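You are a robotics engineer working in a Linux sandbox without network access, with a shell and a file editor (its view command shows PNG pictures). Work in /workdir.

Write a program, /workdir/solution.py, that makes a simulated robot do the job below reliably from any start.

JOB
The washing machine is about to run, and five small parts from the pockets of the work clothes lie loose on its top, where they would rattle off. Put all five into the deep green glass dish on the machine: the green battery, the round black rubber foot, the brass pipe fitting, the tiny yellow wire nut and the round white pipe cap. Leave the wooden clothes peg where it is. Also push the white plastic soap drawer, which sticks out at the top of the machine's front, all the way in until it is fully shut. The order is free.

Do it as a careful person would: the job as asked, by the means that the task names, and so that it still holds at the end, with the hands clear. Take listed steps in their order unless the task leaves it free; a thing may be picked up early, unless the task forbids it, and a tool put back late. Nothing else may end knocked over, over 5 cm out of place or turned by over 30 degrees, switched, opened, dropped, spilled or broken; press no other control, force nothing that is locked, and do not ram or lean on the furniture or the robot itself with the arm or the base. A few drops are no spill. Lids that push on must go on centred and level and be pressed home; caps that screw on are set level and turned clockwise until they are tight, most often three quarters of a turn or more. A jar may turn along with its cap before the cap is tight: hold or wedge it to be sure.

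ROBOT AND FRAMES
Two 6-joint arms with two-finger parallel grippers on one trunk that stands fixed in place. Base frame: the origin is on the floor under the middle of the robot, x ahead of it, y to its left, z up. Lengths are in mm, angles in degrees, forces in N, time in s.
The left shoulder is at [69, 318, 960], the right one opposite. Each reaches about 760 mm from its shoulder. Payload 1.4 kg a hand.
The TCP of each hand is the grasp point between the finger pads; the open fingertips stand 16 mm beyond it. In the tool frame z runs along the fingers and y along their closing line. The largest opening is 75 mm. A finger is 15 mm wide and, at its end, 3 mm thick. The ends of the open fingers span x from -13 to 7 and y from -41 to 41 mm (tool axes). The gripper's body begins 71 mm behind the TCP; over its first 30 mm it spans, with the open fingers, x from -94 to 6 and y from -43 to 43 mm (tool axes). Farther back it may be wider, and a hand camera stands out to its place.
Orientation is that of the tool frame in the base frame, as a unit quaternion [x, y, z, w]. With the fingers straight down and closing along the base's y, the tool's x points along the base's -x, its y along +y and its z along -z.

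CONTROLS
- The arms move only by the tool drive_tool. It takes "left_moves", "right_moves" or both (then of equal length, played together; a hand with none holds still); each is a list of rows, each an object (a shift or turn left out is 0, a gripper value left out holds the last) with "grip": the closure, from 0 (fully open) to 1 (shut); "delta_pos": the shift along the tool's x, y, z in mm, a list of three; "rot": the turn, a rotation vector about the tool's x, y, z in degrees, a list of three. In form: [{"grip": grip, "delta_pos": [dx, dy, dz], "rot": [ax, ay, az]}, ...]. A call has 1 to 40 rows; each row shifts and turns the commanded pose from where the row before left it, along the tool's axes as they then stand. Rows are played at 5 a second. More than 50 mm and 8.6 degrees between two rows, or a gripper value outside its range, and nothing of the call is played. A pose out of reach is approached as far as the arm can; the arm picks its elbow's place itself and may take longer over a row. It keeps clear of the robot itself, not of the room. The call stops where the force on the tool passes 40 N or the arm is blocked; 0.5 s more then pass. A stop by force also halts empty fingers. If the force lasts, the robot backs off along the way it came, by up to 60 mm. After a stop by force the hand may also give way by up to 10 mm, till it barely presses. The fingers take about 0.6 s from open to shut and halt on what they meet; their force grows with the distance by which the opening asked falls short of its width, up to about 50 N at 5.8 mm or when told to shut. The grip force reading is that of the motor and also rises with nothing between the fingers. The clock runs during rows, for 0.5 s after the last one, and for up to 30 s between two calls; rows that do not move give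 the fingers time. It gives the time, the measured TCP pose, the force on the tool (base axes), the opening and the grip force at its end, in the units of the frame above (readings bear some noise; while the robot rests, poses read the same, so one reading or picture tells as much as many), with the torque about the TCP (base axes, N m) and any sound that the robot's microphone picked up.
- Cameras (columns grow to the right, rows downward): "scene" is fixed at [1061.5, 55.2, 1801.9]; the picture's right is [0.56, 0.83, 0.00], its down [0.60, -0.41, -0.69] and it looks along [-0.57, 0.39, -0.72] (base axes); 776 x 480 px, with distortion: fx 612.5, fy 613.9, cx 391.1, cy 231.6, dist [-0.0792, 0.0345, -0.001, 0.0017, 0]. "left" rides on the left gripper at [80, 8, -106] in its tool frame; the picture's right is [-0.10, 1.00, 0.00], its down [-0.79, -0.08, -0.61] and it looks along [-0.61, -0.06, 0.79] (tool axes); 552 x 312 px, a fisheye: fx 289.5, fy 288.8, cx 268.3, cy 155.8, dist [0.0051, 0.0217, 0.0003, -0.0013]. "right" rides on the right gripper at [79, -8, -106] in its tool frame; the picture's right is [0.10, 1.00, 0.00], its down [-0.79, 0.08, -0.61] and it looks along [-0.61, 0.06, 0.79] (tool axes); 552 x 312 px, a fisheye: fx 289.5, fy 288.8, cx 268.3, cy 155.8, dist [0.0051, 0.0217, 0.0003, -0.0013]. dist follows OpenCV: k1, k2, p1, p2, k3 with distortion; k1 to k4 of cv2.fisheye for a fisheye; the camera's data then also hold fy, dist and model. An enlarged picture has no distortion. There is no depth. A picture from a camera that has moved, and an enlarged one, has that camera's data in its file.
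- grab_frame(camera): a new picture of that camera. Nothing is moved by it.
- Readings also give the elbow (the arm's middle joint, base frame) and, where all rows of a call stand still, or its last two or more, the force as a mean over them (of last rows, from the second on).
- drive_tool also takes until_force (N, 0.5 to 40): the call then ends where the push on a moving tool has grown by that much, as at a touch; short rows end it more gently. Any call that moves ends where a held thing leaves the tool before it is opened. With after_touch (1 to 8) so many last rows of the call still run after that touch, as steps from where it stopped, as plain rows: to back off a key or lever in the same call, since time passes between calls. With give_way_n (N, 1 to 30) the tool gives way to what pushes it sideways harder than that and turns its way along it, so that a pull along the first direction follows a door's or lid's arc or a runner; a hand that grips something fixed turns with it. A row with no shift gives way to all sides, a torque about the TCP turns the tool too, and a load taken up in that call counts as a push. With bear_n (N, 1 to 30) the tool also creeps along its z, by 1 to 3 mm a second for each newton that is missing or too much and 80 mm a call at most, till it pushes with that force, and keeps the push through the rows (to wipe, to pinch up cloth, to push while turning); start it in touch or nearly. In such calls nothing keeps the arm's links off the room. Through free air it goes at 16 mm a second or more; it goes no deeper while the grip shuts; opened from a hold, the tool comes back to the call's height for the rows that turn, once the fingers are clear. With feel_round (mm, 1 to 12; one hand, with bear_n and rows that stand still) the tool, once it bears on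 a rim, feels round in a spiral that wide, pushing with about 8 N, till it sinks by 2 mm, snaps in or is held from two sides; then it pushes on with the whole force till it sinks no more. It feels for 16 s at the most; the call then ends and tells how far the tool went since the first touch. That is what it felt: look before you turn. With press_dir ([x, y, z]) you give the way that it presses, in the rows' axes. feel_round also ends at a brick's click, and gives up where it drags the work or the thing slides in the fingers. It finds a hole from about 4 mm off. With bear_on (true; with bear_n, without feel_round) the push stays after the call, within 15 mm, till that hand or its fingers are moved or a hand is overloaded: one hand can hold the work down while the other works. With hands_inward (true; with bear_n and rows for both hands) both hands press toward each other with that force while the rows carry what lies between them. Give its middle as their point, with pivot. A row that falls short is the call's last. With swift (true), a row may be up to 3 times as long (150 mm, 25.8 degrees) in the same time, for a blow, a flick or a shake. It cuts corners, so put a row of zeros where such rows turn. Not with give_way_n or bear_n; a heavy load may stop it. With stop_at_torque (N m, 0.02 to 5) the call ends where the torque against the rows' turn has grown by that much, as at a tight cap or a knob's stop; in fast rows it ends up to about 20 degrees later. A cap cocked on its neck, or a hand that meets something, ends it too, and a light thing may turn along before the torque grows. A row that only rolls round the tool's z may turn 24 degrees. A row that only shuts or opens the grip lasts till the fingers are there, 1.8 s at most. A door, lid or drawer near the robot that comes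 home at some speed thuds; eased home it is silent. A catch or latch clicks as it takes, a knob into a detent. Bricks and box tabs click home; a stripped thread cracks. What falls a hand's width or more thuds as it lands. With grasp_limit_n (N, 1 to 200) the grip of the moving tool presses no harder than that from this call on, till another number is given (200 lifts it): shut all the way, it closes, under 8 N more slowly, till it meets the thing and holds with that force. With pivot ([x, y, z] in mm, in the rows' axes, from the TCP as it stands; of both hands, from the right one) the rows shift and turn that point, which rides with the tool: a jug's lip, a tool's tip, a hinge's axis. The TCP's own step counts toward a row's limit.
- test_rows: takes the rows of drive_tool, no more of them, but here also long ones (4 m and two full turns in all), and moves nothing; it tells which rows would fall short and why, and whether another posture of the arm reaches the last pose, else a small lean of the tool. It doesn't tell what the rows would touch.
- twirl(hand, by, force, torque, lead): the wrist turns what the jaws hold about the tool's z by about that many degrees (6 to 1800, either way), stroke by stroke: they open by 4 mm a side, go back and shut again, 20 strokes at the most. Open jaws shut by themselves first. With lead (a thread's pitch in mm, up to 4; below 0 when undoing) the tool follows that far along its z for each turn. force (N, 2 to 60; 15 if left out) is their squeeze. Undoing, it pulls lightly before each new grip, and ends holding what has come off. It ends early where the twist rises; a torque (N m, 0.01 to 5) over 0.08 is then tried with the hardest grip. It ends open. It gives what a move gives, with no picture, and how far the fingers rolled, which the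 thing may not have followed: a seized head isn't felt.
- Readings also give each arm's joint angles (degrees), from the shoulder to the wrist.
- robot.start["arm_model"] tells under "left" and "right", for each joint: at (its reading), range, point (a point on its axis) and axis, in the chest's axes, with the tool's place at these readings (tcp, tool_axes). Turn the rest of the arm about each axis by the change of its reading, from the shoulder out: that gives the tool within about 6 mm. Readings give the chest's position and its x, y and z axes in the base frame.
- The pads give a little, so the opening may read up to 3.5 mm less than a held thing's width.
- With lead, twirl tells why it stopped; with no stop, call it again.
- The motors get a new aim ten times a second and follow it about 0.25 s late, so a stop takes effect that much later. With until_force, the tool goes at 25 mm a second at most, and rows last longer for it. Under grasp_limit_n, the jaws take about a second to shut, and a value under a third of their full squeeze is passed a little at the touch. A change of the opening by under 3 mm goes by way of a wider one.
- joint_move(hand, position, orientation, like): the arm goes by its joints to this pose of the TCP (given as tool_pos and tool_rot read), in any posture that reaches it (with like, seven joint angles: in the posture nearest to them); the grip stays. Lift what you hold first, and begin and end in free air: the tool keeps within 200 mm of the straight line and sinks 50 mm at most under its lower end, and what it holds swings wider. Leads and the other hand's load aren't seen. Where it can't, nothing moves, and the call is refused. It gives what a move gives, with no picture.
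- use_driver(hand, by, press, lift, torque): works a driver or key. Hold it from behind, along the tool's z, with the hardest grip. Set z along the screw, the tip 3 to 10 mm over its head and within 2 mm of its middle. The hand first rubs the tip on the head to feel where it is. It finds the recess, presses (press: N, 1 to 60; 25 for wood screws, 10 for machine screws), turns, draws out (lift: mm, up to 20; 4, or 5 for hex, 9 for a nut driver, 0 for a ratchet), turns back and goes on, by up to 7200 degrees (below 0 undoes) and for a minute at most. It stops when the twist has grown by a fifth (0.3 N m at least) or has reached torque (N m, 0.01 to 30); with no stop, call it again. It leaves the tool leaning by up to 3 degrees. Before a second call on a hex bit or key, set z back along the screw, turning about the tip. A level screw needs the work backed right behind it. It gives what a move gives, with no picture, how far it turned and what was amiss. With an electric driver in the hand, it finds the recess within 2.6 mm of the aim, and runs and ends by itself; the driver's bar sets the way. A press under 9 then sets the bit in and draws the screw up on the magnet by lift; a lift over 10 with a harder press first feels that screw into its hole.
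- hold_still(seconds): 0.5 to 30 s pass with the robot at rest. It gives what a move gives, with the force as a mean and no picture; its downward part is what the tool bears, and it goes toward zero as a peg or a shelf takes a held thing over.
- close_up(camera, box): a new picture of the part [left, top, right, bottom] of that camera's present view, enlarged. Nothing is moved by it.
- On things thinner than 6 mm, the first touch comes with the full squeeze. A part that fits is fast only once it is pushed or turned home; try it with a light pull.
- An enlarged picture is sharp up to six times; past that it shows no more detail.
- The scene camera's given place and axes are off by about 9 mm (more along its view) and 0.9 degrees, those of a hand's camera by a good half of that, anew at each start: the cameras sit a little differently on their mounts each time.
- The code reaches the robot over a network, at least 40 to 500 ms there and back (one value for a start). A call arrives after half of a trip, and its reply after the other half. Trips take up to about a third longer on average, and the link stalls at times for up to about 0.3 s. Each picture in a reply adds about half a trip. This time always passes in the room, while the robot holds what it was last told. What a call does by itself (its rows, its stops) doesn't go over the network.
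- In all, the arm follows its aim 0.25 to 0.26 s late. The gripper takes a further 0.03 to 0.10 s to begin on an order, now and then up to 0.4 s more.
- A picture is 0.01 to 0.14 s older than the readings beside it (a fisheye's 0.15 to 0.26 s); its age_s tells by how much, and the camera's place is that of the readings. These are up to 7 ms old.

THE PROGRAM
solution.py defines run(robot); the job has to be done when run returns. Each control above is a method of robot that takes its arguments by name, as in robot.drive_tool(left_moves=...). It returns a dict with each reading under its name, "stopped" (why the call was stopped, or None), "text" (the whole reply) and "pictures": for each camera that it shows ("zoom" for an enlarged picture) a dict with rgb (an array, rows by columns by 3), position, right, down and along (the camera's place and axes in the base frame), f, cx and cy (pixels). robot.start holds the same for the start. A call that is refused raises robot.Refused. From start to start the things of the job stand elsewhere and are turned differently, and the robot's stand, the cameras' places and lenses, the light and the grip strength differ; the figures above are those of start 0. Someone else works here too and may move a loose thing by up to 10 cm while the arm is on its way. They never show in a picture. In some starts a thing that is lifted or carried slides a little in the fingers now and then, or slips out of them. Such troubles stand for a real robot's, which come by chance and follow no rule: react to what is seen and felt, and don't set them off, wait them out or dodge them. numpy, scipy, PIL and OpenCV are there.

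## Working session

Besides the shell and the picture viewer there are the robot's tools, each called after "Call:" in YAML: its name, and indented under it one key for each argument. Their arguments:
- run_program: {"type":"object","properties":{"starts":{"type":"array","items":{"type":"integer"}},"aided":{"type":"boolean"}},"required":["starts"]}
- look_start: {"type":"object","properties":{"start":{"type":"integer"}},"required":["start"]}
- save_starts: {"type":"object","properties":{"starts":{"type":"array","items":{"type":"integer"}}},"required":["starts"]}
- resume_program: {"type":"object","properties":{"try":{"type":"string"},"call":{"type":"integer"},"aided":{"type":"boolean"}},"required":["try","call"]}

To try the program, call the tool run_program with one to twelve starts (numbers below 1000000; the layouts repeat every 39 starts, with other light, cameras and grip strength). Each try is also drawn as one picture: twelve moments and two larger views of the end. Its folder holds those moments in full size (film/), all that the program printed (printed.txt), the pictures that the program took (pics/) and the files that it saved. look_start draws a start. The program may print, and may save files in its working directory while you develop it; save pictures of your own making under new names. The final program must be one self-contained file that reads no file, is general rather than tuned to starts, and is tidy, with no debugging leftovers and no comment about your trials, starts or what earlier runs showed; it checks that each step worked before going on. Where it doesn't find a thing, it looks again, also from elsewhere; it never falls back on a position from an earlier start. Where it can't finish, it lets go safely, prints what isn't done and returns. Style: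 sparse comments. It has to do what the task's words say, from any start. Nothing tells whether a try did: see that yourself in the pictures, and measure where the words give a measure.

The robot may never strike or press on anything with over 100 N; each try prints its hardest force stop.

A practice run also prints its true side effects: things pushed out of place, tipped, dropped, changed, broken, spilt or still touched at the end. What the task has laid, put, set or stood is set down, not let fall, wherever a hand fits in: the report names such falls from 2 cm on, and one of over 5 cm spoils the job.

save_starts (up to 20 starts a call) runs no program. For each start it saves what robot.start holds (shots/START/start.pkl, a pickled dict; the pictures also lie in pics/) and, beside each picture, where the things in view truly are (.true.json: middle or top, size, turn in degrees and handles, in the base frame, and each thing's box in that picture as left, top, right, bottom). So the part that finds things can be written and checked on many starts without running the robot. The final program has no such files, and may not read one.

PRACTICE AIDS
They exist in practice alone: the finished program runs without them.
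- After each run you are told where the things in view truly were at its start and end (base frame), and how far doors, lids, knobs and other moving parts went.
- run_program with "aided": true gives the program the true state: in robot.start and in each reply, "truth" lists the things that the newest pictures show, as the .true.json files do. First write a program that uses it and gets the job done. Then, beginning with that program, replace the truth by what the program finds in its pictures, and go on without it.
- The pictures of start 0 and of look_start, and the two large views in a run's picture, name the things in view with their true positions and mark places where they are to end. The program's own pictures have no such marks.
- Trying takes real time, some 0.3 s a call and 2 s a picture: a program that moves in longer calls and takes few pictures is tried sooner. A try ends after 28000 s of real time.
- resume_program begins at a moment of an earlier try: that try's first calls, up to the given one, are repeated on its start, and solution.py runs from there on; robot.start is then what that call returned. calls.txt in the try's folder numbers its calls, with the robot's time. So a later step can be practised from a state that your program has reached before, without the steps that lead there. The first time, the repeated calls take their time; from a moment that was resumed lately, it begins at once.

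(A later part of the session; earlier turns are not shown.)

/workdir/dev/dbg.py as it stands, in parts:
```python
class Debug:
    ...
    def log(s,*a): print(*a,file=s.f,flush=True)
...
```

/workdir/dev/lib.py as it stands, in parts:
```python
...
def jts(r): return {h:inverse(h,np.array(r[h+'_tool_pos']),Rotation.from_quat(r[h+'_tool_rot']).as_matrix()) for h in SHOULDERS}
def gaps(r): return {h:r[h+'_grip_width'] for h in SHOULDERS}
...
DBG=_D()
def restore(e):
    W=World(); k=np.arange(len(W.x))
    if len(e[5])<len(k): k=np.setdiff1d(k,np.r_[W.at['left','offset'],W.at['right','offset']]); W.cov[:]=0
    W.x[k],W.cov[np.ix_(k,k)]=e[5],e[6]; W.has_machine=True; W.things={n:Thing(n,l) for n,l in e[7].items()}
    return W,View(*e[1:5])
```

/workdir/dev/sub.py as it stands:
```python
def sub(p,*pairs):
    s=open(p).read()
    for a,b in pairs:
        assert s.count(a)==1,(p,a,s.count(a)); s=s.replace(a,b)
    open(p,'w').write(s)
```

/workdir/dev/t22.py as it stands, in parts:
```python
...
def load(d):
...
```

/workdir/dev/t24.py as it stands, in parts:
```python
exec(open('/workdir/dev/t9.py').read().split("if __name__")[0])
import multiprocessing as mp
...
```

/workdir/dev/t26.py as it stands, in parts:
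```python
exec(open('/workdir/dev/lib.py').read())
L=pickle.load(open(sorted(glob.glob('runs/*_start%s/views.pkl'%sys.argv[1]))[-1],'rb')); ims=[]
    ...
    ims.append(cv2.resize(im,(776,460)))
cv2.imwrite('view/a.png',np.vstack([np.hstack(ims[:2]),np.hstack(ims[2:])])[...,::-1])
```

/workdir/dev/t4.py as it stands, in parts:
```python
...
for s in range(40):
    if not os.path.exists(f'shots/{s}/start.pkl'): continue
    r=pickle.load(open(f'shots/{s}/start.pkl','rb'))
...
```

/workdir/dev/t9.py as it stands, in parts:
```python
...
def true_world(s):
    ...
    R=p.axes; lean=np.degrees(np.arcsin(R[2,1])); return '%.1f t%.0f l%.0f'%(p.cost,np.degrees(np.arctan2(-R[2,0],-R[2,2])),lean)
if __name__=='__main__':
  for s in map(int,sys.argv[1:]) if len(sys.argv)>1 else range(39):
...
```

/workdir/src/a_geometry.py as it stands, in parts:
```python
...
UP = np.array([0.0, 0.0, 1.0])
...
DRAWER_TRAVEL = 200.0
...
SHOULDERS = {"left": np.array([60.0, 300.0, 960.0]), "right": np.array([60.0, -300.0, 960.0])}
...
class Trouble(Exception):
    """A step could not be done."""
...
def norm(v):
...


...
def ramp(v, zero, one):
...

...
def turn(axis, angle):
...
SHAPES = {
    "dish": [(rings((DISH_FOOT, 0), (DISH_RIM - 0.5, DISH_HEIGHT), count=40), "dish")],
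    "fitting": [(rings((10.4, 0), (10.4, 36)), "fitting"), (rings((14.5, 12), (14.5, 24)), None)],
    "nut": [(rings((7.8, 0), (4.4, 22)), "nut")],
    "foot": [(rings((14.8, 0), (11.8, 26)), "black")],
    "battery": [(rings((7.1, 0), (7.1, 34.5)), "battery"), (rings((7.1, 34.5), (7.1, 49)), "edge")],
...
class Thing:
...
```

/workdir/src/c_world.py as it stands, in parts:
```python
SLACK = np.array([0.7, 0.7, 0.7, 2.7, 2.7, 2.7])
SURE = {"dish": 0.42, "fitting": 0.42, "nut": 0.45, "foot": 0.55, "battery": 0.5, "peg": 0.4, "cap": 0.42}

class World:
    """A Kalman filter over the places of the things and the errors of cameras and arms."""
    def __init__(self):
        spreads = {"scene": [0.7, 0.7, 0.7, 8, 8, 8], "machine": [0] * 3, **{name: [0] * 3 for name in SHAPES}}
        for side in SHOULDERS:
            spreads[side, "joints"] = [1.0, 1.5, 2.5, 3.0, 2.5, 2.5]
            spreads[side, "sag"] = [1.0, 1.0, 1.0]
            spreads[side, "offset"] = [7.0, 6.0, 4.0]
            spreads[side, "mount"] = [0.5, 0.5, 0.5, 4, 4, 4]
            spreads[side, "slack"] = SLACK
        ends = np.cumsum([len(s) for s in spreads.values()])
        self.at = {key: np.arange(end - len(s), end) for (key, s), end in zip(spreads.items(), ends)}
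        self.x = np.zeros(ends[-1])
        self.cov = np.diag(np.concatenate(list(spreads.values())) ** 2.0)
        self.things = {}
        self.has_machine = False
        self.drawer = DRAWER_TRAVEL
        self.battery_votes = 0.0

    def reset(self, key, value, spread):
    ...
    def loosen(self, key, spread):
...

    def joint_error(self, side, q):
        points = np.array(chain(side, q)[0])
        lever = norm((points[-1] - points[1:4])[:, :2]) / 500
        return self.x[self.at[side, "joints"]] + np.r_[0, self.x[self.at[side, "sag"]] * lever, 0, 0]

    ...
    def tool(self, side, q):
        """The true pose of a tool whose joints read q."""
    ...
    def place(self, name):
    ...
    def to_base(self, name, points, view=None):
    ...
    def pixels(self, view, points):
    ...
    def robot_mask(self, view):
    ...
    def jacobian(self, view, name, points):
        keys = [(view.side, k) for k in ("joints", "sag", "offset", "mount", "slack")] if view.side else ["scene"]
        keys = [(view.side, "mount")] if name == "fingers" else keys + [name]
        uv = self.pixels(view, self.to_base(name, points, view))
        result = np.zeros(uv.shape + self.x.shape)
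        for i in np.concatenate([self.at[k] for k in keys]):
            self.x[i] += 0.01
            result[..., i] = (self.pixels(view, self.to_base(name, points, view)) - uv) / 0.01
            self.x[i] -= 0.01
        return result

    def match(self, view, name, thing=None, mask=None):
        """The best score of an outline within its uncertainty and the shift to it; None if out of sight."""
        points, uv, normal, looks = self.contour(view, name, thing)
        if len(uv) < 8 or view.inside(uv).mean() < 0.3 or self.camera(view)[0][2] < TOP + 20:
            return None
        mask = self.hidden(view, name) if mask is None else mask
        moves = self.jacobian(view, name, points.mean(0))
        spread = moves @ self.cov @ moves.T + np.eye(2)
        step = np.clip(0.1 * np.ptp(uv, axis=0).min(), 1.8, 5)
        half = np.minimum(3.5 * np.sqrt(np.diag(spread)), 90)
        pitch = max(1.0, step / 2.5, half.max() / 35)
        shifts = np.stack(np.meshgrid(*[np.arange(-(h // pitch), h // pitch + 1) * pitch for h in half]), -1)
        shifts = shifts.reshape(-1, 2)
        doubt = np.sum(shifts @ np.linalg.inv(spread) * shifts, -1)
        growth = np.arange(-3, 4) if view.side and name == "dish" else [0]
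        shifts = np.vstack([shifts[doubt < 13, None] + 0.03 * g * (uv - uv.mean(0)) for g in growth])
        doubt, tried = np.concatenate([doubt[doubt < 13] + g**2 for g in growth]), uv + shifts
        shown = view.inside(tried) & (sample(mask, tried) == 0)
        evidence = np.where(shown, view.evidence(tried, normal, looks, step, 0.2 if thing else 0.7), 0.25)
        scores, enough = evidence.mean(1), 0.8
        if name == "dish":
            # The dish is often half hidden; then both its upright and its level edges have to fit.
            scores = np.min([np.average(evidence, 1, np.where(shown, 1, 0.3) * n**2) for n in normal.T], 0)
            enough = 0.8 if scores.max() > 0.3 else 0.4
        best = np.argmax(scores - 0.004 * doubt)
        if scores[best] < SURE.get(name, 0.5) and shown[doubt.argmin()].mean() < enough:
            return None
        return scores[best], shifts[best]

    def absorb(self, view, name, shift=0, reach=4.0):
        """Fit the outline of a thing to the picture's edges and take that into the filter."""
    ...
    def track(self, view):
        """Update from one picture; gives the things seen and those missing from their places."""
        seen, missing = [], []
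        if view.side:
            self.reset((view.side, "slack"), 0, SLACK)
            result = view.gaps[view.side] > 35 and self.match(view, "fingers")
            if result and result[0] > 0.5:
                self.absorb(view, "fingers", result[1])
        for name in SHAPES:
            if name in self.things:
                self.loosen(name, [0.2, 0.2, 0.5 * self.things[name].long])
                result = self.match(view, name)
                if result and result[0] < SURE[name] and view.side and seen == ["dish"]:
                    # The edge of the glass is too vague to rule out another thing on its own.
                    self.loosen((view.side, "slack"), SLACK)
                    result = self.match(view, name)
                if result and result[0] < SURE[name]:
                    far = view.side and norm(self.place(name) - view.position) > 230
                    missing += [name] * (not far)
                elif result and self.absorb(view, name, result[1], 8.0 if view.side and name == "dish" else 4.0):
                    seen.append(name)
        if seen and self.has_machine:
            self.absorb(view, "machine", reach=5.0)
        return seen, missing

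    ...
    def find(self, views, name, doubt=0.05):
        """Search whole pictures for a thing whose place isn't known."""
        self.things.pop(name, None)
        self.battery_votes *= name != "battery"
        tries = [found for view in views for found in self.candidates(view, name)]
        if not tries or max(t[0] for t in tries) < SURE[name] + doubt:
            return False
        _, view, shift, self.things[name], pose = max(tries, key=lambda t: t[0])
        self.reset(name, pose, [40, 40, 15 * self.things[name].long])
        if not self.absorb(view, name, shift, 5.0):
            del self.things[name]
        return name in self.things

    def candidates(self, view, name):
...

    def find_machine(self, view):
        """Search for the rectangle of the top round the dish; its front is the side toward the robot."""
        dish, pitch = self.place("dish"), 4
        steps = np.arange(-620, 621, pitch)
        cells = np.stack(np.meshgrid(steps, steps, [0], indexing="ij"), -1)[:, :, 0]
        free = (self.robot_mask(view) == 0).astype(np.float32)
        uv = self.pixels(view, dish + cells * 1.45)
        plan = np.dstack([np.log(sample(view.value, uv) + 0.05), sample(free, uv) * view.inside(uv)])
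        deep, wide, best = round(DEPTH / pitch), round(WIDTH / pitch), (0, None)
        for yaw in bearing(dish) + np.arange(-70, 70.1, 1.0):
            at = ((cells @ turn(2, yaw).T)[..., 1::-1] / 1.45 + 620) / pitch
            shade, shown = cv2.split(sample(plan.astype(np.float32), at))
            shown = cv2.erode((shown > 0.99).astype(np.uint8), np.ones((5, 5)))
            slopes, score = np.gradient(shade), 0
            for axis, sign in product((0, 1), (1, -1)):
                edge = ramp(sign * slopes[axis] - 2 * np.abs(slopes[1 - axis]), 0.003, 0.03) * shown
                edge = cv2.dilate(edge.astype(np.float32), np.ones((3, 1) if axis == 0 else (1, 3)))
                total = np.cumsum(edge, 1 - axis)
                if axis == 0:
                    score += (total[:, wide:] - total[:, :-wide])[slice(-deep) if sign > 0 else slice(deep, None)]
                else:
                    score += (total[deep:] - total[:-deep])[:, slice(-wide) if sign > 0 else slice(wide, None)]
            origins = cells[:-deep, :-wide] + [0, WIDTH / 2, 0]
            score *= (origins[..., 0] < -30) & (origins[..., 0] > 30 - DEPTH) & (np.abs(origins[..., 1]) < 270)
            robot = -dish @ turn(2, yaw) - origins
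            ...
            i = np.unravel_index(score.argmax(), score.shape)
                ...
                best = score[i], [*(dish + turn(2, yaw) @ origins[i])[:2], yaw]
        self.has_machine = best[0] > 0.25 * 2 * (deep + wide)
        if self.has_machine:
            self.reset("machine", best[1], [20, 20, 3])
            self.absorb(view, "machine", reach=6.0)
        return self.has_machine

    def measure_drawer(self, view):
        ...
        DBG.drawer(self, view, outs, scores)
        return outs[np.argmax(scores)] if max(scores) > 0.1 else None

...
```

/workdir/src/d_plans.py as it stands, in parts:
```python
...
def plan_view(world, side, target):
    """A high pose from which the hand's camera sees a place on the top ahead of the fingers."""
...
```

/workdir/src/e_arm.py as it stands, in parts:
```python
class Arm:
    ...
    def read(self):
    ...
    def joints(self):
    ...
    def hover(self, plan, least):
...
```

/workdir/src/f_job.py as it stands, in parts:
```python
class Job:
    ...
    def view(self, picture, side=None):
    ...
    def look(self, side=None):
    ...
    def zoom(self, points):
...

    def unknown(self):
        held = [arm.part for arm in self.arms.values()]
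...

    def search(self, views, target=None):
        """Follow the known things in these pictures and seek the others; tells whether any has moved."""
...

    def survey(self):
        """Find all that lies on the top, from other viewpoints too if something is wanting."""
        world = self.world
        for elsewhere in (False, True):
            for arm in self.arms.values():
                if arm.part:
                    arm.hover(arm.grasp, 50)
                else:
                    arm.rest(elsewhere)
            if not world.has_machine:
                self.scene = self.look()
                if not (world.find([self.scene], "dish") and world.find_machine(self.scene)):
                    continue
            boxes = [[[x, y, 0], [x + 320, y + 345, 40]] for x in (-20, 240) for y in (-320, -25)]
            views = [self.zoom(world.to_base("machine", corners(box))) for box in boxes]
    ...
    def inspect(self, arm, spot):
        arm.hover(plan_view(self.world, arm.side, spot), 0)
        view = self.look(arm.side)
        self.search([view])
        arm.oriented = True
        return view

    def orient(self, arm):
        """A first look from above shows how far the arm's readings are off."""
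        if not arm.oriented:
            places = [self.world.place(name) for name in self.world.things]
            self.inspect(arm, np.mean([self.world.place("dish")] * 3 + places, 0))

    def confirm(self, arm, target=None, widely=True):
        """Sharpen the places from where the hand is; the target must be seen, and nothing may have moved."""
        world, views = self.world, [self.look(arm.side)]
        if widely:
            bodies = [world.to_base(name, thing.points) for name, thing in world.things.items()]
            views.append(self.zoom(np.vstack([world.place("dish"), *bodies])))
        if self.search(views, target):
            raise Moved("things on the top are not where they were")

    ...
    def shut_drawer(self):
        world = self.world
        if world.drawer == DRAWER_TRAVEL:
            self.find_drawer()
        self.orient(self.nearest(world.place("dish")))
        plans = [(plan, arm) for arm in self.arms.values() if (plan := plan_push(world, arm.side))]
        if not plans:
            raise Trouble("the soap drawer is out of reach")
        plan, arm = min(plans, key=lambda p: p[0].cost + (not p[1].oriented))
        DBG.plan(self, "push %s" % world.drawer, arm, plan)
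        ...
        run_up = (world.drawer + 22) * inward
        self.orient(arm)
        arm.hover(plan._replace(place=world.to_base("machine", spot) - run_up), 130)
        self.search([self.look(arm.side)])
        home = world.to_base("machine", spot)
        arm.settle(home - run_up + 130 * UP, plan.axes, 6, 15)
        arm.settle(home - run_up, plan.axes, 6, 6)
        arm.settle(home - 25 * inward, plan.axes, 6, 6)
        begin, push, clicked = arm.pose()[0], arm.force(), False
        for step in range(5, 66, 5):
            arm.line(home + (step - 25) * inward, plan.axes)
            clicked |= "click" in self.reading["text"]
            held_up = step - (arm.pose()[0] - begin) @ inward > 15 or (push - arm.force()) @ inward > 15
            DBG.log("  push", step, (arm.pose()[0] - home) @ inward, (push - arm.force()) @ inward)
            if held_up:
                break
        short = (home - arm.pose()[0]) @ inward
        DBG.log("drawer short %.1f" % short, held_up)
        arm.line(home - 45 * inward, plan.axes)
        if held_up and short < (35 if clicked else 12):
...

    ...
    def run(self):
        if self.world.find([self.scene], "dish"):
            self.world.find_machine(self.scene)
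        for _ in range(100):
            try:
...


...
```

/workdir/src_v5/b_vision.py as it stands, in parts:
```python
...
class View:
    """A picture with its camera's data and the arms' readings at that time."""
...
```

```bash
cd /workdir; cat > dev/t27.py <<'E'
# machine fit on all saved start pictures
exec(open('/workdir/dev/t9.py').read().split("if __name")[0])
import multiprocessing as mp
cv2.setNumThreads(1)
def one(s):
    r=pickle.load(open(f'shots/{s}/start.pkl','rb')); v=View(r['pictures']['scene'],None,jts(r),gaps(r)); W=World()
    try: Wt,T=true_world(s)
    except KeyError: Wt,T=true_world(s%39)
    if not W.find([v],'dish'): return s,'no dish',None
    if not W.find_machine(v): return s,'no machine',None
    e=W.x[W.at['machine']]-Wt.x[W.at['machine']]; e[:2]-=(W.place('dish')-Wt.place('dish'))[:2]
    return s,('BAD %s'%e if norm(e[:2])>15 or abs(e[2])>3 else ''),getattr(W,'dbg',None)
S=list(map(int,sys.argv[1:])) or sorted(int(d) for d in os.listdir('shots') if os.path.exists(f'shots/{d}/start.pkl'))
with mp.Pool(2) as P: R=P.map(one,S)
print(len(R),[r for r in R if r[1]])
print(sorted([(r[2],r[0]) for r in R if r[2] is not None])[:12])
E
OMP_NUM_THREADS=1 timeout 570 python dev/t27.py
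```

```text
129 [(114, 'BAD [-92.2   0.7  -0.1]', None), (200, 'BAD [-79.6   1.9  -0.3]', None), (214, 'BAD [-40.2 -52.4   0.6]', None)]
[]
```

```bash
cd /workdir; cat > dev/t28.py <<'E'
exec(open('/workdir/dev/t9.py').read().split("if __name")[0])
ims=[]
for s in map(int,sys.argv[1:]):
    r=pickle.load(open(f'shots/{s}/start.pkl','rb')); v=View(r['pictures']['scene'],None,jts(r),gaps(r)); W=World()
    W.find([v],'dish'); W.find_machine(v); im=np.ascontiguousarray(v.picture['rgb']).copy(); im[W.robot_mask(v)>0,0]|=64
    ring=W.to_base('machine',np.array([[0,-300,0],[0,300,0],[550,300,0],[550,-300,0.]]))
    cv2.polylines(im,[(W.pixels(v,ring)).astype(np.int32)],True,(0,0,255),1); cv2.putText(im,str(s),(10,30),0,1,(255,255,0),2); ims.append(cv2.resize(im,(700,433)))
ims+=[0*ims[0]]*(len(ims)%2)
cv2.imwrite('view/a.png',np.vstack([np.hstack(ims[i:i+2]) for i in range(0,len(ims),2)])[...,::-1])
E
python dev/t28.py 114 200 214 201
```

```text
(no output)
```

View /workdir/view/a.png

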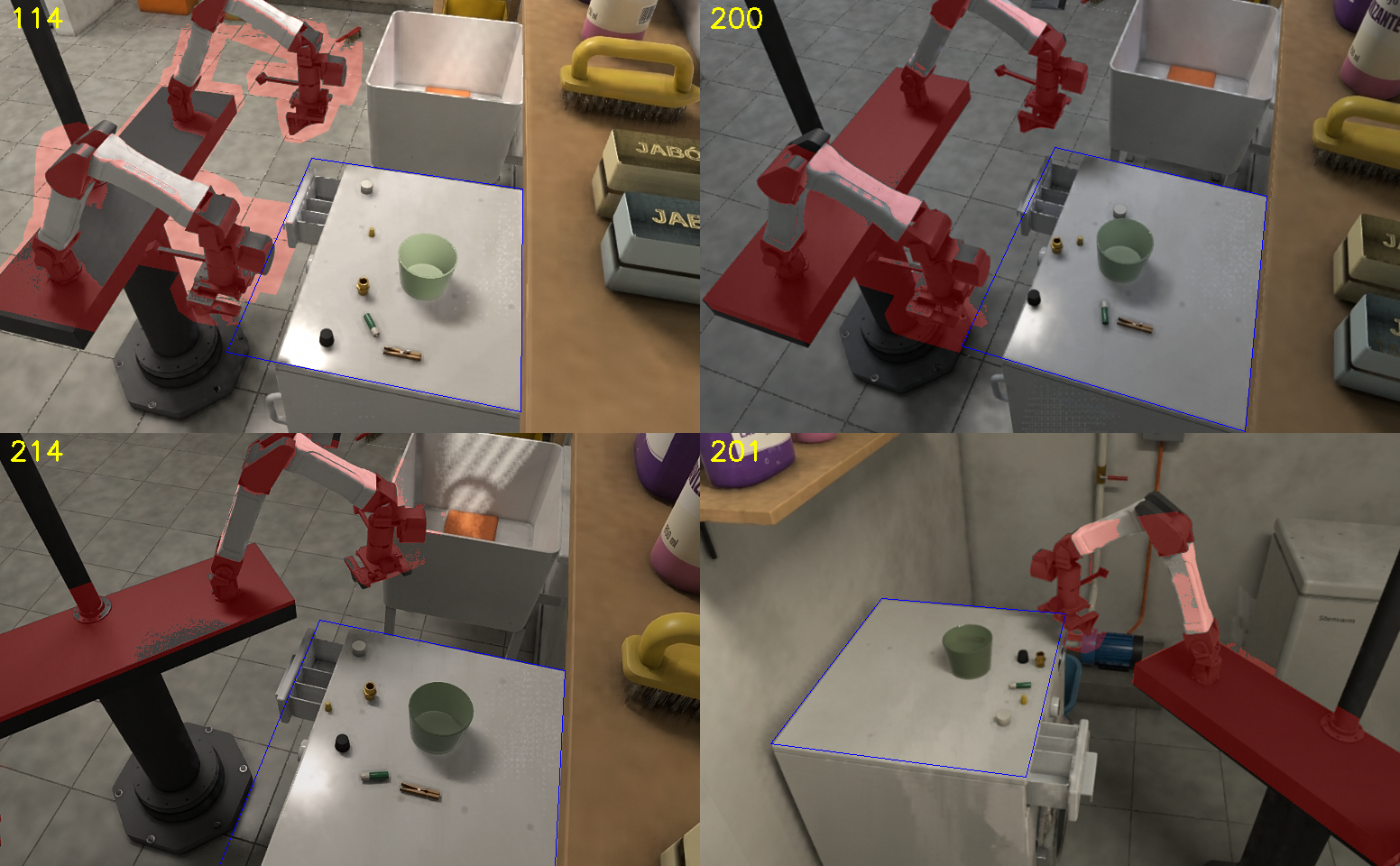

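```bash
cd /workdir && python - <<'E'
exec(open('dev/sub.py').read())
sub('src/c_world.py',
('''        """Search for the rectangle of the top round the dish; its front is the side toward the robot."""''',
 '''        """Search for the plain rectangle of the top round the dish; its front is the side toward the robot."""'''),
('''        free = (self.robot_mask(view) == 0).astype(np.float32)
''','''        # What is coloured may stand before the top, as the shelf above it does.
        free = ((self.robot_mask(view) == 0) & (view.saturation < 0.28)).astype(np.float32)
'''),
('''            slopes, score = np.gradient(shade), 0
''','''            slopes = np.gradient(shade)
            rough = ramp(np.hypot(*slopes), 0.03, 0.1) * shown
            rough = cv2.boxFilter(rough, -1, (wide - 10, deep - 10), anchor=(0, 0), normalize=False)
            score = -0.15 * rough[5:5 - deep, 5:5 - wide]
'''))
s=open('dev/t27.py').read().replace("import multiprocessing",'''src=open('src/c_world.py').read().replace("            if score[i] > best[0]:","            far=(norm((dish+origins@turn(2,yaw).T)[...,:2]-TM[0][:2]-(dish-TM[1])[:2])>25)|(abs(yaw-TM[0][2])>5); self.rival=max(getattr(self,'rival',0),(score*far).max())\\n            if score[i] > best[0]:").replace("        self.has_machine = best[0] >","        self.dbg=round(float(best[0]-self.rival)),round(float(best[0]))\\n        self.has_machine = best[0] >")
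exec(src); TM=[0,0]
import multiprocessing''').replace("    if not W.find([v]","    TM[:]=Wt.x[W.at['machine']],Wt.place('dish')\n    if not W.find([v]").replace("'no machine',None","'no machine',W.dbg")
s+="print(sorted([(r[2][1],r[0]) for r in R if r[2] is not None])[:8])\n"
open('dev/t27.py','w').write(s)
E
OMP_NUM_THREADS=1 timeout 570 python dev/t27.py
```

```text
129 [(0, 'no machine', (43, 111)), (31, 'no machine', (63, 137)), (39, 'no machine', (15, 88)), (72, 'no machine', (4, 4)), (209, 'no machine', (93, 143)), (214, 'no machine', (22, 57)), (233, 'no machine', (84, 136))]
[((4, 4), 72), ((4, 151), 7), ((4, 219), 225), ((15, 88), 39), ((22, 57), 214), ((27, 329), 268), ((43, 111), 0), ((43, 239), 264), ((45, 150), 230), ((46, 244), 213), ((47, 220), 30), ((53, 157), 249)]
[(4, 72), (57, 214), (88, 39), (111, 0), (136, 233), (137, 31), (143, 209), (150, 230)]
```

```bash
cd /workdir && python - <<'E'
s=open('dev/t28.py').read().replace("ims=[]","exec(open('src/c_world.py').read().replace('best[0] > 0.25 * 2 * (deep + wide)','best[0]>0'))\nims=[]").replace("im[W.robot_mask(v)>0,0]|=64","im[W.robot_mask(v)>0,0]=200; im[v.saturation>0.28,2]=255").replace("(700,433)","(560,346)").replace("len(ims)%2)","-len(ims)%3)").replace("i+2]","i+3]").replace("len(ims),2)","len(ims),3)")
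open('dev/t28.py','w').write(s)
E
python dev/t28.py 72 214 7 225 39 209
```

```text
(no output)
```

View /workdir/view/a.png

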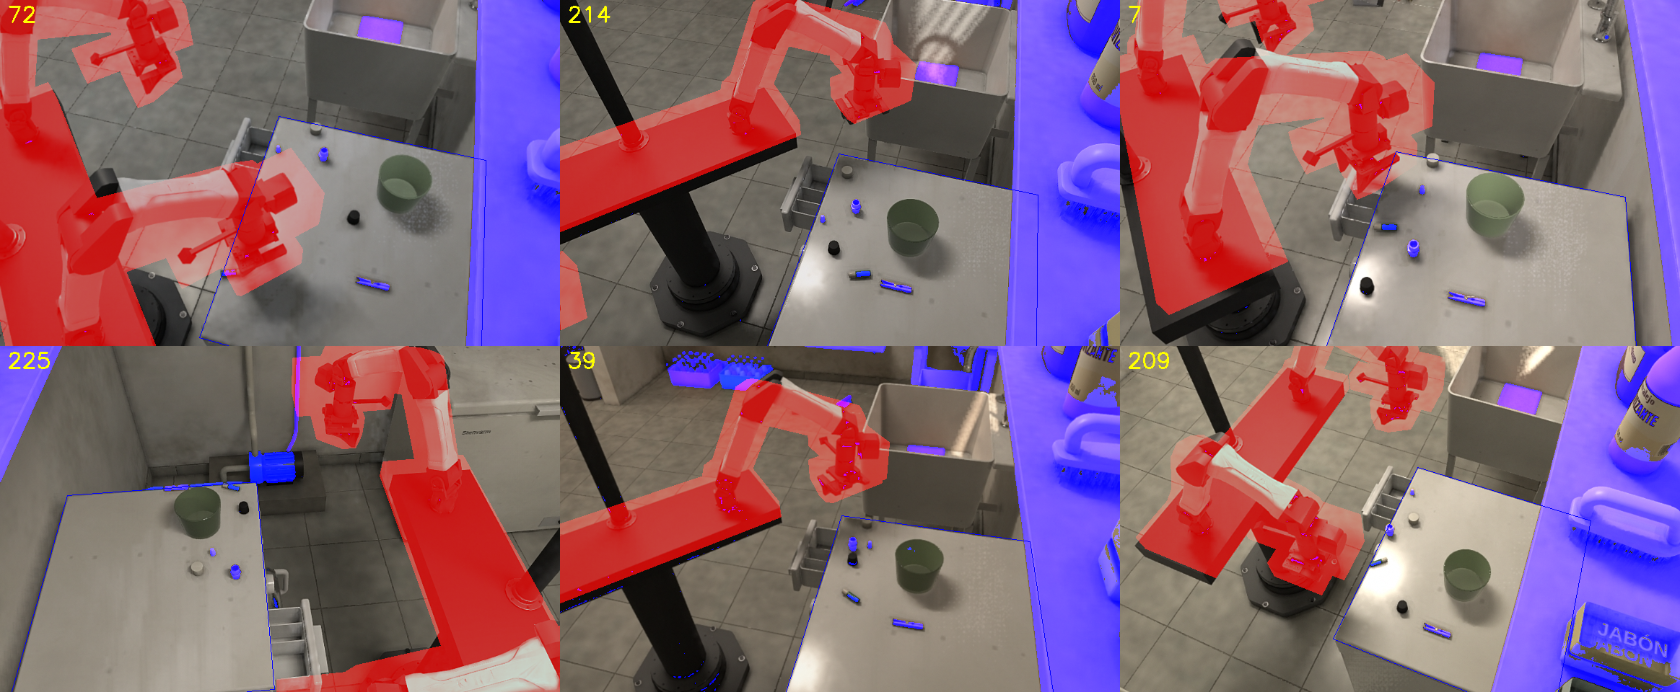

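```bash
cd /workdir && sed -i 's/free = ((self.robot_mask(view) == 0) & (view.saturation < 0.28))/free = ((self.hidden(view, "machine") == 0) \& (view.saturation < 0.28))/' src/c_world.py && sed -i "s|^exec(src); TM|exec(src.replace('-0.15 \* rough','-%s * rough'%os.environ.get('K','0.15'))); TM|" dev/t27.py && for k in 0 0.07 0.15; do echo K=$k; K=$k OMP_NUM_THREADS=1 python dev/t27.py 72 7 225 39 214 268 0 264 230 213 30 249 31 233 209 114 200 | tr -d ' '; done
```

```text
K=0
17[]
[((6,167),72),((6,313),225),((8,232),7),((20,206),214),((25,224),39),((26,447),268),((32,326),264),((35,317),200),((42,354),213),((44,315),30),((50,301),230),((53,235),0)]
[(167,72),(206,214),(224,39),(232,7),(235,0),(258,249),(260,31),(281,233)]
K=0.07
17[(72,'nomachine',(27,128))]
[((6,204),7),((6,298),225),((20,201),39),((23,171),214),((26,430),268),((27,128),72),((32,307),264),((43,296),30),((44,335),213),((47,267),230),((49,213),0),((54,239),249)]
[(128,72),(171,214),(201,39),(204,7),(213,0),(235,31),(239,249),(250,209)]
K=0.15
17[(72,'nomachine',(20,83)),(214,'nomachine',(22,131))]
[((5,171),7),((6,280),225),((15,175),39),((20,83),72),((22,131),214),((27,410),268),((33,285),264),((43,189),0),((43,274),30),((45,229),230),((47,314),213),((53,216),249)]
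[(83,72),(131,214),(171,7),(175,39),(189,0),(207,31),(209,209),(216,249)]
```

```bash
cd /workdir && sed -i 's/\[:2\])>25)|(abs(yaw-TM\[0\]\[2\])>5)/[:2])>38)|(abs(yaw-TM[0][2])>6)/; s/norm(e\[:2\])>15 or abs(e\[2\])>3/norm(e[:2])>9 or abs(e[2])>1.7/' dev/t27.py && K=0.1 OMP_NUM_THREADS=1 timeout 570 python dev/t27.py | tr -d ','
```

```text
129 [(7 'BAD [ -1.2 -12.    1.5]' (24 192)) (15 'BAD [-5.9 10.3 -1.3]' (152 416)) (72 'no machine' (32 111)) (202 'BAD [ 5.8  8.8 -1.3]' (137 409)) (207 'BAD [10.1 -0.2 -0.6]' (182 488)) (242 'BAD [ 6.4  7.3 -0.9]' (223 500)) (246 'BAD [-12.2  -4.5   0.5]' (247 498)) (267 'BAD [-4.  -9.   1.3]' (118 380)) (277 'BAD [ 9.6 -4.8  1. ]' (238 478)) (4025 'BAD [-1.1 -9.3  1.6]' (200 456))]
[((24 192) 7) ((32 111) 72) ((42 291) 225) ((62 156) 214) ((68 191) 39) ((76 257) 63) ((81 224) 31) ((82 230) 249) ((83 204) 0) ((84 298) 264) ((86 288) 30) ((91 285) 200)]
[(111 72) (156 214) (191 39) (192 7) (204 0) (224 31) (226 17) (230 249)]
```

```bash
cd /workdir && python - <<'E'
exec(open('dev/sub.py').read())
sub('src/c_world.py',
('score = -0.15 * rough','score = -0.1 * rough'),
('''SURE = {''','''ARM_ERRORS = {"joints": [1.0, 1.5, 2.5, 3.0, 2.5, 2.5], "sag": [1.0, 1.0, 1.0], "offset": [7.0, 6.0, 4.0],
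              "mount": [0.5, 0.5, 0.5, 4.0, 4.0, 4.0], "slack": SLACK}
SURE = {'''),
('''        for side in SHOULDERS:
            spreads[side, "joints"] = [1.0, 1.5, 2.5, 3.0, 2.5, 2.5]
            spreads[side, "sag"] = [1.0, 1.0, 1.0]
            spreads[side, "offset"] = [7.0, 6.0, 4.0]
            spreads[side, "mount"] = [0.5, 0.5, 0.5, 4, 4, 4]
            spreads[side, "slack"] = SLACK
''','''        spreads.update({(side, kind): ARM_ERRORS[kind] for side in SHOULDERS for kind in ARM_ERRORS})
'''),
('''        self.has_machine = False
        self.drawer''','''        self.oriented = {None}
        self.has_machine, self.machine_score = False, 85.0
        self.drawer'''),
('''    def joint_error(self''','''    def forget(self, side):
        self.oriented.discard(side)
        for kind, spread in ARM_ERRORS.items():
            self.reset((side, kind), 0, spread)

    def joint_error(self'''),
('''[(view.side, k) for k in ("joints", "sag", "offset", "mount", "slack")] if''','''[(view.side, kind) for kind in ARM_ERRORS] if'''),
('''        evidence = np.where(shown, view.evidence(tried, normal, looks, step, 0.2 if thing else 0.7), 0.25)
''','''        colourless = 0.7 if view.side in self.oriented and not thing or name == "fingers" else 0.2
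        evidence = np.where(shown, view.evidence(tried, normal, looks, step, colourless), 0.25)
'''),
('''        for name in SHAPES:
            if name in self.things:
                self.loosen(name''','''        for name in SHAPES:
            # While an arm's errors are unknown, only the dish is too plain to be mistaken.
            if name in self.things and (name == "dish" or view.side in self.oriented):
                self.loosen(name'''),
('''                    seen.append(name)
''','''                    seen.append(name)
                    self.oriented.add(view.side)
'''),
('''for view in views for found in self.candidates(view, name)]''','''for view in views if view.side in self.oriented for found in self.candidates(view, name)]'''),
('''        self.has_machine = best[0] > 0.25 * 2 * (deep + wide)
        if self.has_machine:
            self.reset("machine", best[1], [20, 20, 3])
            self.absorb(view, "machine", reach=6.0)
        return self.has_machine
''','''        if best[0] > self.machine_score:
            self.has_machine, self.machine_score = True, best[0]
            self.reset("machine", best[1], [20, 20, 3])
            self.absorb(view, "machine", reach=6.0)
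        DBG.log("  machine %.0f" % best[0], self.x[self.at["machine"]])
'''),
('only the dish is too plain to be mistaken','only the dish is distinct enough to go by'))
sub('src/f_job.py',
('''    def unknown(self):''','''    def overview(self):
        bodies = [self.world.to_base(name, thing.points) for name, thing in self.world.things.items()]
        return self.zoom(np.vstack([self.world.place("dish"), *bodies]))

    def unknown(self):'''),
('''            if not world.has_machine:
                self.scene = self.look()
                if not (world.find([self.scene], "dish") and world.find_machine(self.scene)):
                    continue
''','''            if world.drawer == DRAWER_TRAVEL:
                self.find_machine(self.look())
            if not world.has_machine:
                continue
'''),
('''    def survey(self):''','''    def find_machine(self, view):
        if self.world.find([view], "dish"):
            self.world.find_machine(view)

    def survey(self):'''),
('''        arm.hover(plan_view(self.world, arm.side, spot), 0)
        view = self.look(arm.side)
        self.search([view])
        arm.oriented = True
        return view

    def orient(self, arm):
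        """A first look from above shows how far the arm's readings are off."""
        if not arm.oriented:
            places = [self.world.place(name) for name in self.world.things]
            self.inspect(arm, np.mean([self.world.place("dish")] * 3 + places, 0))
''','''        self.orient(arm)
        arm.hover(plan_view(self.world, arm.side, spot), 0)
        view = self.look(arm.side)
        self.search([view])
        return view

    def orient(self, arm):
        """A first look at the dish from above shows how far the arm's readings are off."""
        world = self.world
        for share, height in ((0.7, 0), (0, 40), (0, 130)):
            if arm.side not in world.oriented and "dish" in world.things:
                dish, middle = world.place("dish"), np.mean([world.place(name) for name in world.things], 0)
                arm.hover(plan_view(world, arm.side, dish + share * (middle - dish) + height * UP), 0)
                self.search([self.overview()])
                self.search([self.look(arm.side)])
        if arm.side not in world.oriented:
            raise Trouble(f"the {arm.side} hand's camera does not see the dish")
'''),
('''        world, views = self.world, [self.look(arm.side)]
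        if widely:
            bodies = [world.to_base(name, thing.points) for name, thing in world.things.items()]
            views.append(self.zoom(np.vstack([world.place("dish"), *bodies])))
''','''        views = [self.look(arm.side)]
        if widely:
            views.append(self.overview())
'''),
('(not p[1].oriented)','(p[1].side not in world.oriented)'),
('''        world = self.world
        self.orient(arm)
        plan = name in''','''        world = self.world
        if self.tries[name] % 3 == 0:
            world.forget(arm.side)
        self.orient(arm)
        plan = name in'''),
('''        if self.world.find([self.scene], "dish"):
            self.world.find_machine(self.scene)
        for _ in range(100):''','''        self.find_machine(self.scene)
        for _ in range(100):'''))
s=open('dev/lib.py').read().replace("W.has_machine=True; W.things={n:Thing(n,l)","W.oriented|={'left','right'}; W.has_machine=True; W.things={n:Thing(n,l)"); open('dev/lib.py','w').write(s)
s=open('dev/t27.py').read().replace("    if not W.find_machine(v):","    W.find_machine(v)\n    if not W.has_machine:").replace("self.has_machine = best[0] >","if best[0] > self.machine_score").replace("'-0.15 * rough'","'-0.1 * rough'").replace("'K','0.15'","'K','0.1'"); open('dev/t27.py','w').write(s)
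E
python dev/build.py; grep -h "drawer view" runs/01[2-9]*/dbg.txt runs/025*/dbg.txt | awk '$3>80{print $4}' | sort | head -8 | tr '\n' ' '
cat > dev/t29.py <<'E'
# first hand look of each arm, replayed unoriented
exec(open('/workdir/dev/lib.py').read())
out=[]
for f in sorted(glob.glob('runs/01[2-9]*/views.pkl')+glob.glob('runs/02[5-9]*/views.pkl')):
    L=pickle.load(open(f,'rb'))
    for side in SHOULDERS:
        E=[e for e in L if e[2]==side and e[0]!='drawer']
        if not E: continue
        W,v=restore(E[0]); good=W.tool(side,v.joints[side])[0]; k=[i for i,e in enumerate(L) if e is E[0]][0]
        W.forget(side); r=W.match(v,'dish'); seen,gone=W.track(v)
        out.append('%s%s %s %d%s d%.0f'%(f[14:-10],side[0],'%.2f'%r[0] if r else None,len(seen),gone or '',norm(W.tool(side,v.joints[side])[0]-good)))
print('; '.join(out))
E
python dev/t29.py
```

```text
1395 lines
unused [] []
0.19 0.19 0.20 0.23 0.25 0.26 0.26 0.26 0l 0.92 5 d0; 12r 0.73 4 d1; 14l 0.93 5 d2; 14r 0.91 6 d1; 16l 0.94 7 d1; 16r 1.00 6 d1; 24l 0.83 5 d1; 9l 0.85 5 d2; 42r 0.75 6 d2; 44l 0.98 4 d1; 44r 1.00 6 d2; 48l 0.90 5 d1; 63l 0.88 5 d2; 65r 1.00 5 d1; 72r 0.84 6 d1; 75r 0.97 7 d1; 77r 1.00 6 d1; 100014r 0.90 6 d2; 1004r 0.82 5 d1; 2032r 0.90 6 d2; 3010r 0.95 5 d1; 4025r 0.87 4 d1; 5002r 0.93 7 d1; 70018r 0.66 6 d1; 80043l 0.83 4 d0; 90029r 0.83 6 d1; 11r 1.00 3 d1; 41r 0.77 4 d1; 60r 0.93 7 d3; 61r 0.89 6 d1; 11r 1.00 3 d2; 41r 0.77 4 d2; 61r 0.84 6 d3; 62l 0.90 5 d3; 66l 0.81 4 d2; 67r 0.99 6 d5; 69r 1.00 7 d2; 70r 0.99 6 d4; 71l 0.83 6 d2; 71r 0.83 7 d1; 73r 0.56 6 d2; 104r 0.82 6 d1; 109r 0.98 6 d5; 110r 0.91 5 d4; 114l None 0 d37; 114r 1.00 7 d4; 59r 0.92 3 d2
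```

```bash
cd /workdir && sed -i 's/if max(scores) > 0.1 else None/if max(scores) > 0.12 else None/' src/c_world.py && python dev/build.py && rm -rf src_v6 && cp -r src src_v6
```

```text
1395 lines
unused [] []
```

Call:
run_program:
  starts: [114]

```text
start 114: the program ran to its end; ended at 269 s after 168 calls; force stops 0; side effects: none; picture: runs/030_start114/film.png
truly, at the start (base frame, mm): small battery middle [731.0, -280.0, 857.0], turned -55.0 degrees; glass dish middle [817.0, -144.0, 893.0], turned -111.0 degrees; chair foot middle [653.0, -330.0, 863.0], turned 108.0 degrees; brass nipple middle [697.0, -199.0, 868.0], turned 170.0 degrees; wire nut middle [683.0, -37.0, 861.0], turned -65.0 degrees; pipe cap middle [641.0, 109.0, 861.0], turned 100.0 degrees; washing machine soap drawer middle [547.0, 86.0, 770.0], slid to 100.0 (shut 0.0, open 200.0); washing machine start button middle [564.0, -355.0, 760.0], slid to -0.0 (shut 0.0, open 2.0); washing machine power button middle [564.0, -250.0, 760.0], slid to -0.0 (shut 0.0, open 2.0); washing machine program dial middle [556.0, -95.0, 776.0], turned to -0.0 degrees (shut 0.0, open 315.0); clothes peg middle [800.0, -329.0, 855.0], turned 0.0 degrees
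truly, at the end (base frame, mm): small battery middle [842.0, -162.0, 861.0], turned 52.0 degrees; glass dish middle [817.0, -144.0, 893.0], turned -111.0 degrees; chair foot middle [812.0, -139.0, 867.0], turned 125.0 degrees; brass nipple middle [804.0, -162.0, 863.0], turned 71.0 degrees; wire nut middle [811.0, -181.0, 860.0], turned 76.0 degrees; pipe cap middle [833.0, -121.0, 869.0], turned -33.0 degrees; washing machine soap drawer middle [647.0, 86.0, 770.0], slid to -0.0 (shut 0.0, open 200.0)
truly, parts that move: washing machine soap drawer slides from 0 (shut) to 200 (open) mm: 100 at the start, -0 to 100 on the way, -0 at the end; washing machine start button slides from 0 (shut) to 2 (open) mm: -0 at the start, -0 to -0 on the way, -0 at the end; washing machine power button slides from 0 (shut) to 2 (open) mm: -0 at the start, -0 to -0 on the way, -0 at the end; washing machine program dial turns from 0 (shut) to 315 (open) degrees: -0 at the start, -0 to -0 on the way, -0 at the end; washing machine door turns from 0 (shut) to 130 (open) degrees: 0 at the start, 0 to 0 on the way, 0 at the end
All five parts are in the dish and the soap drawer is shut.
```

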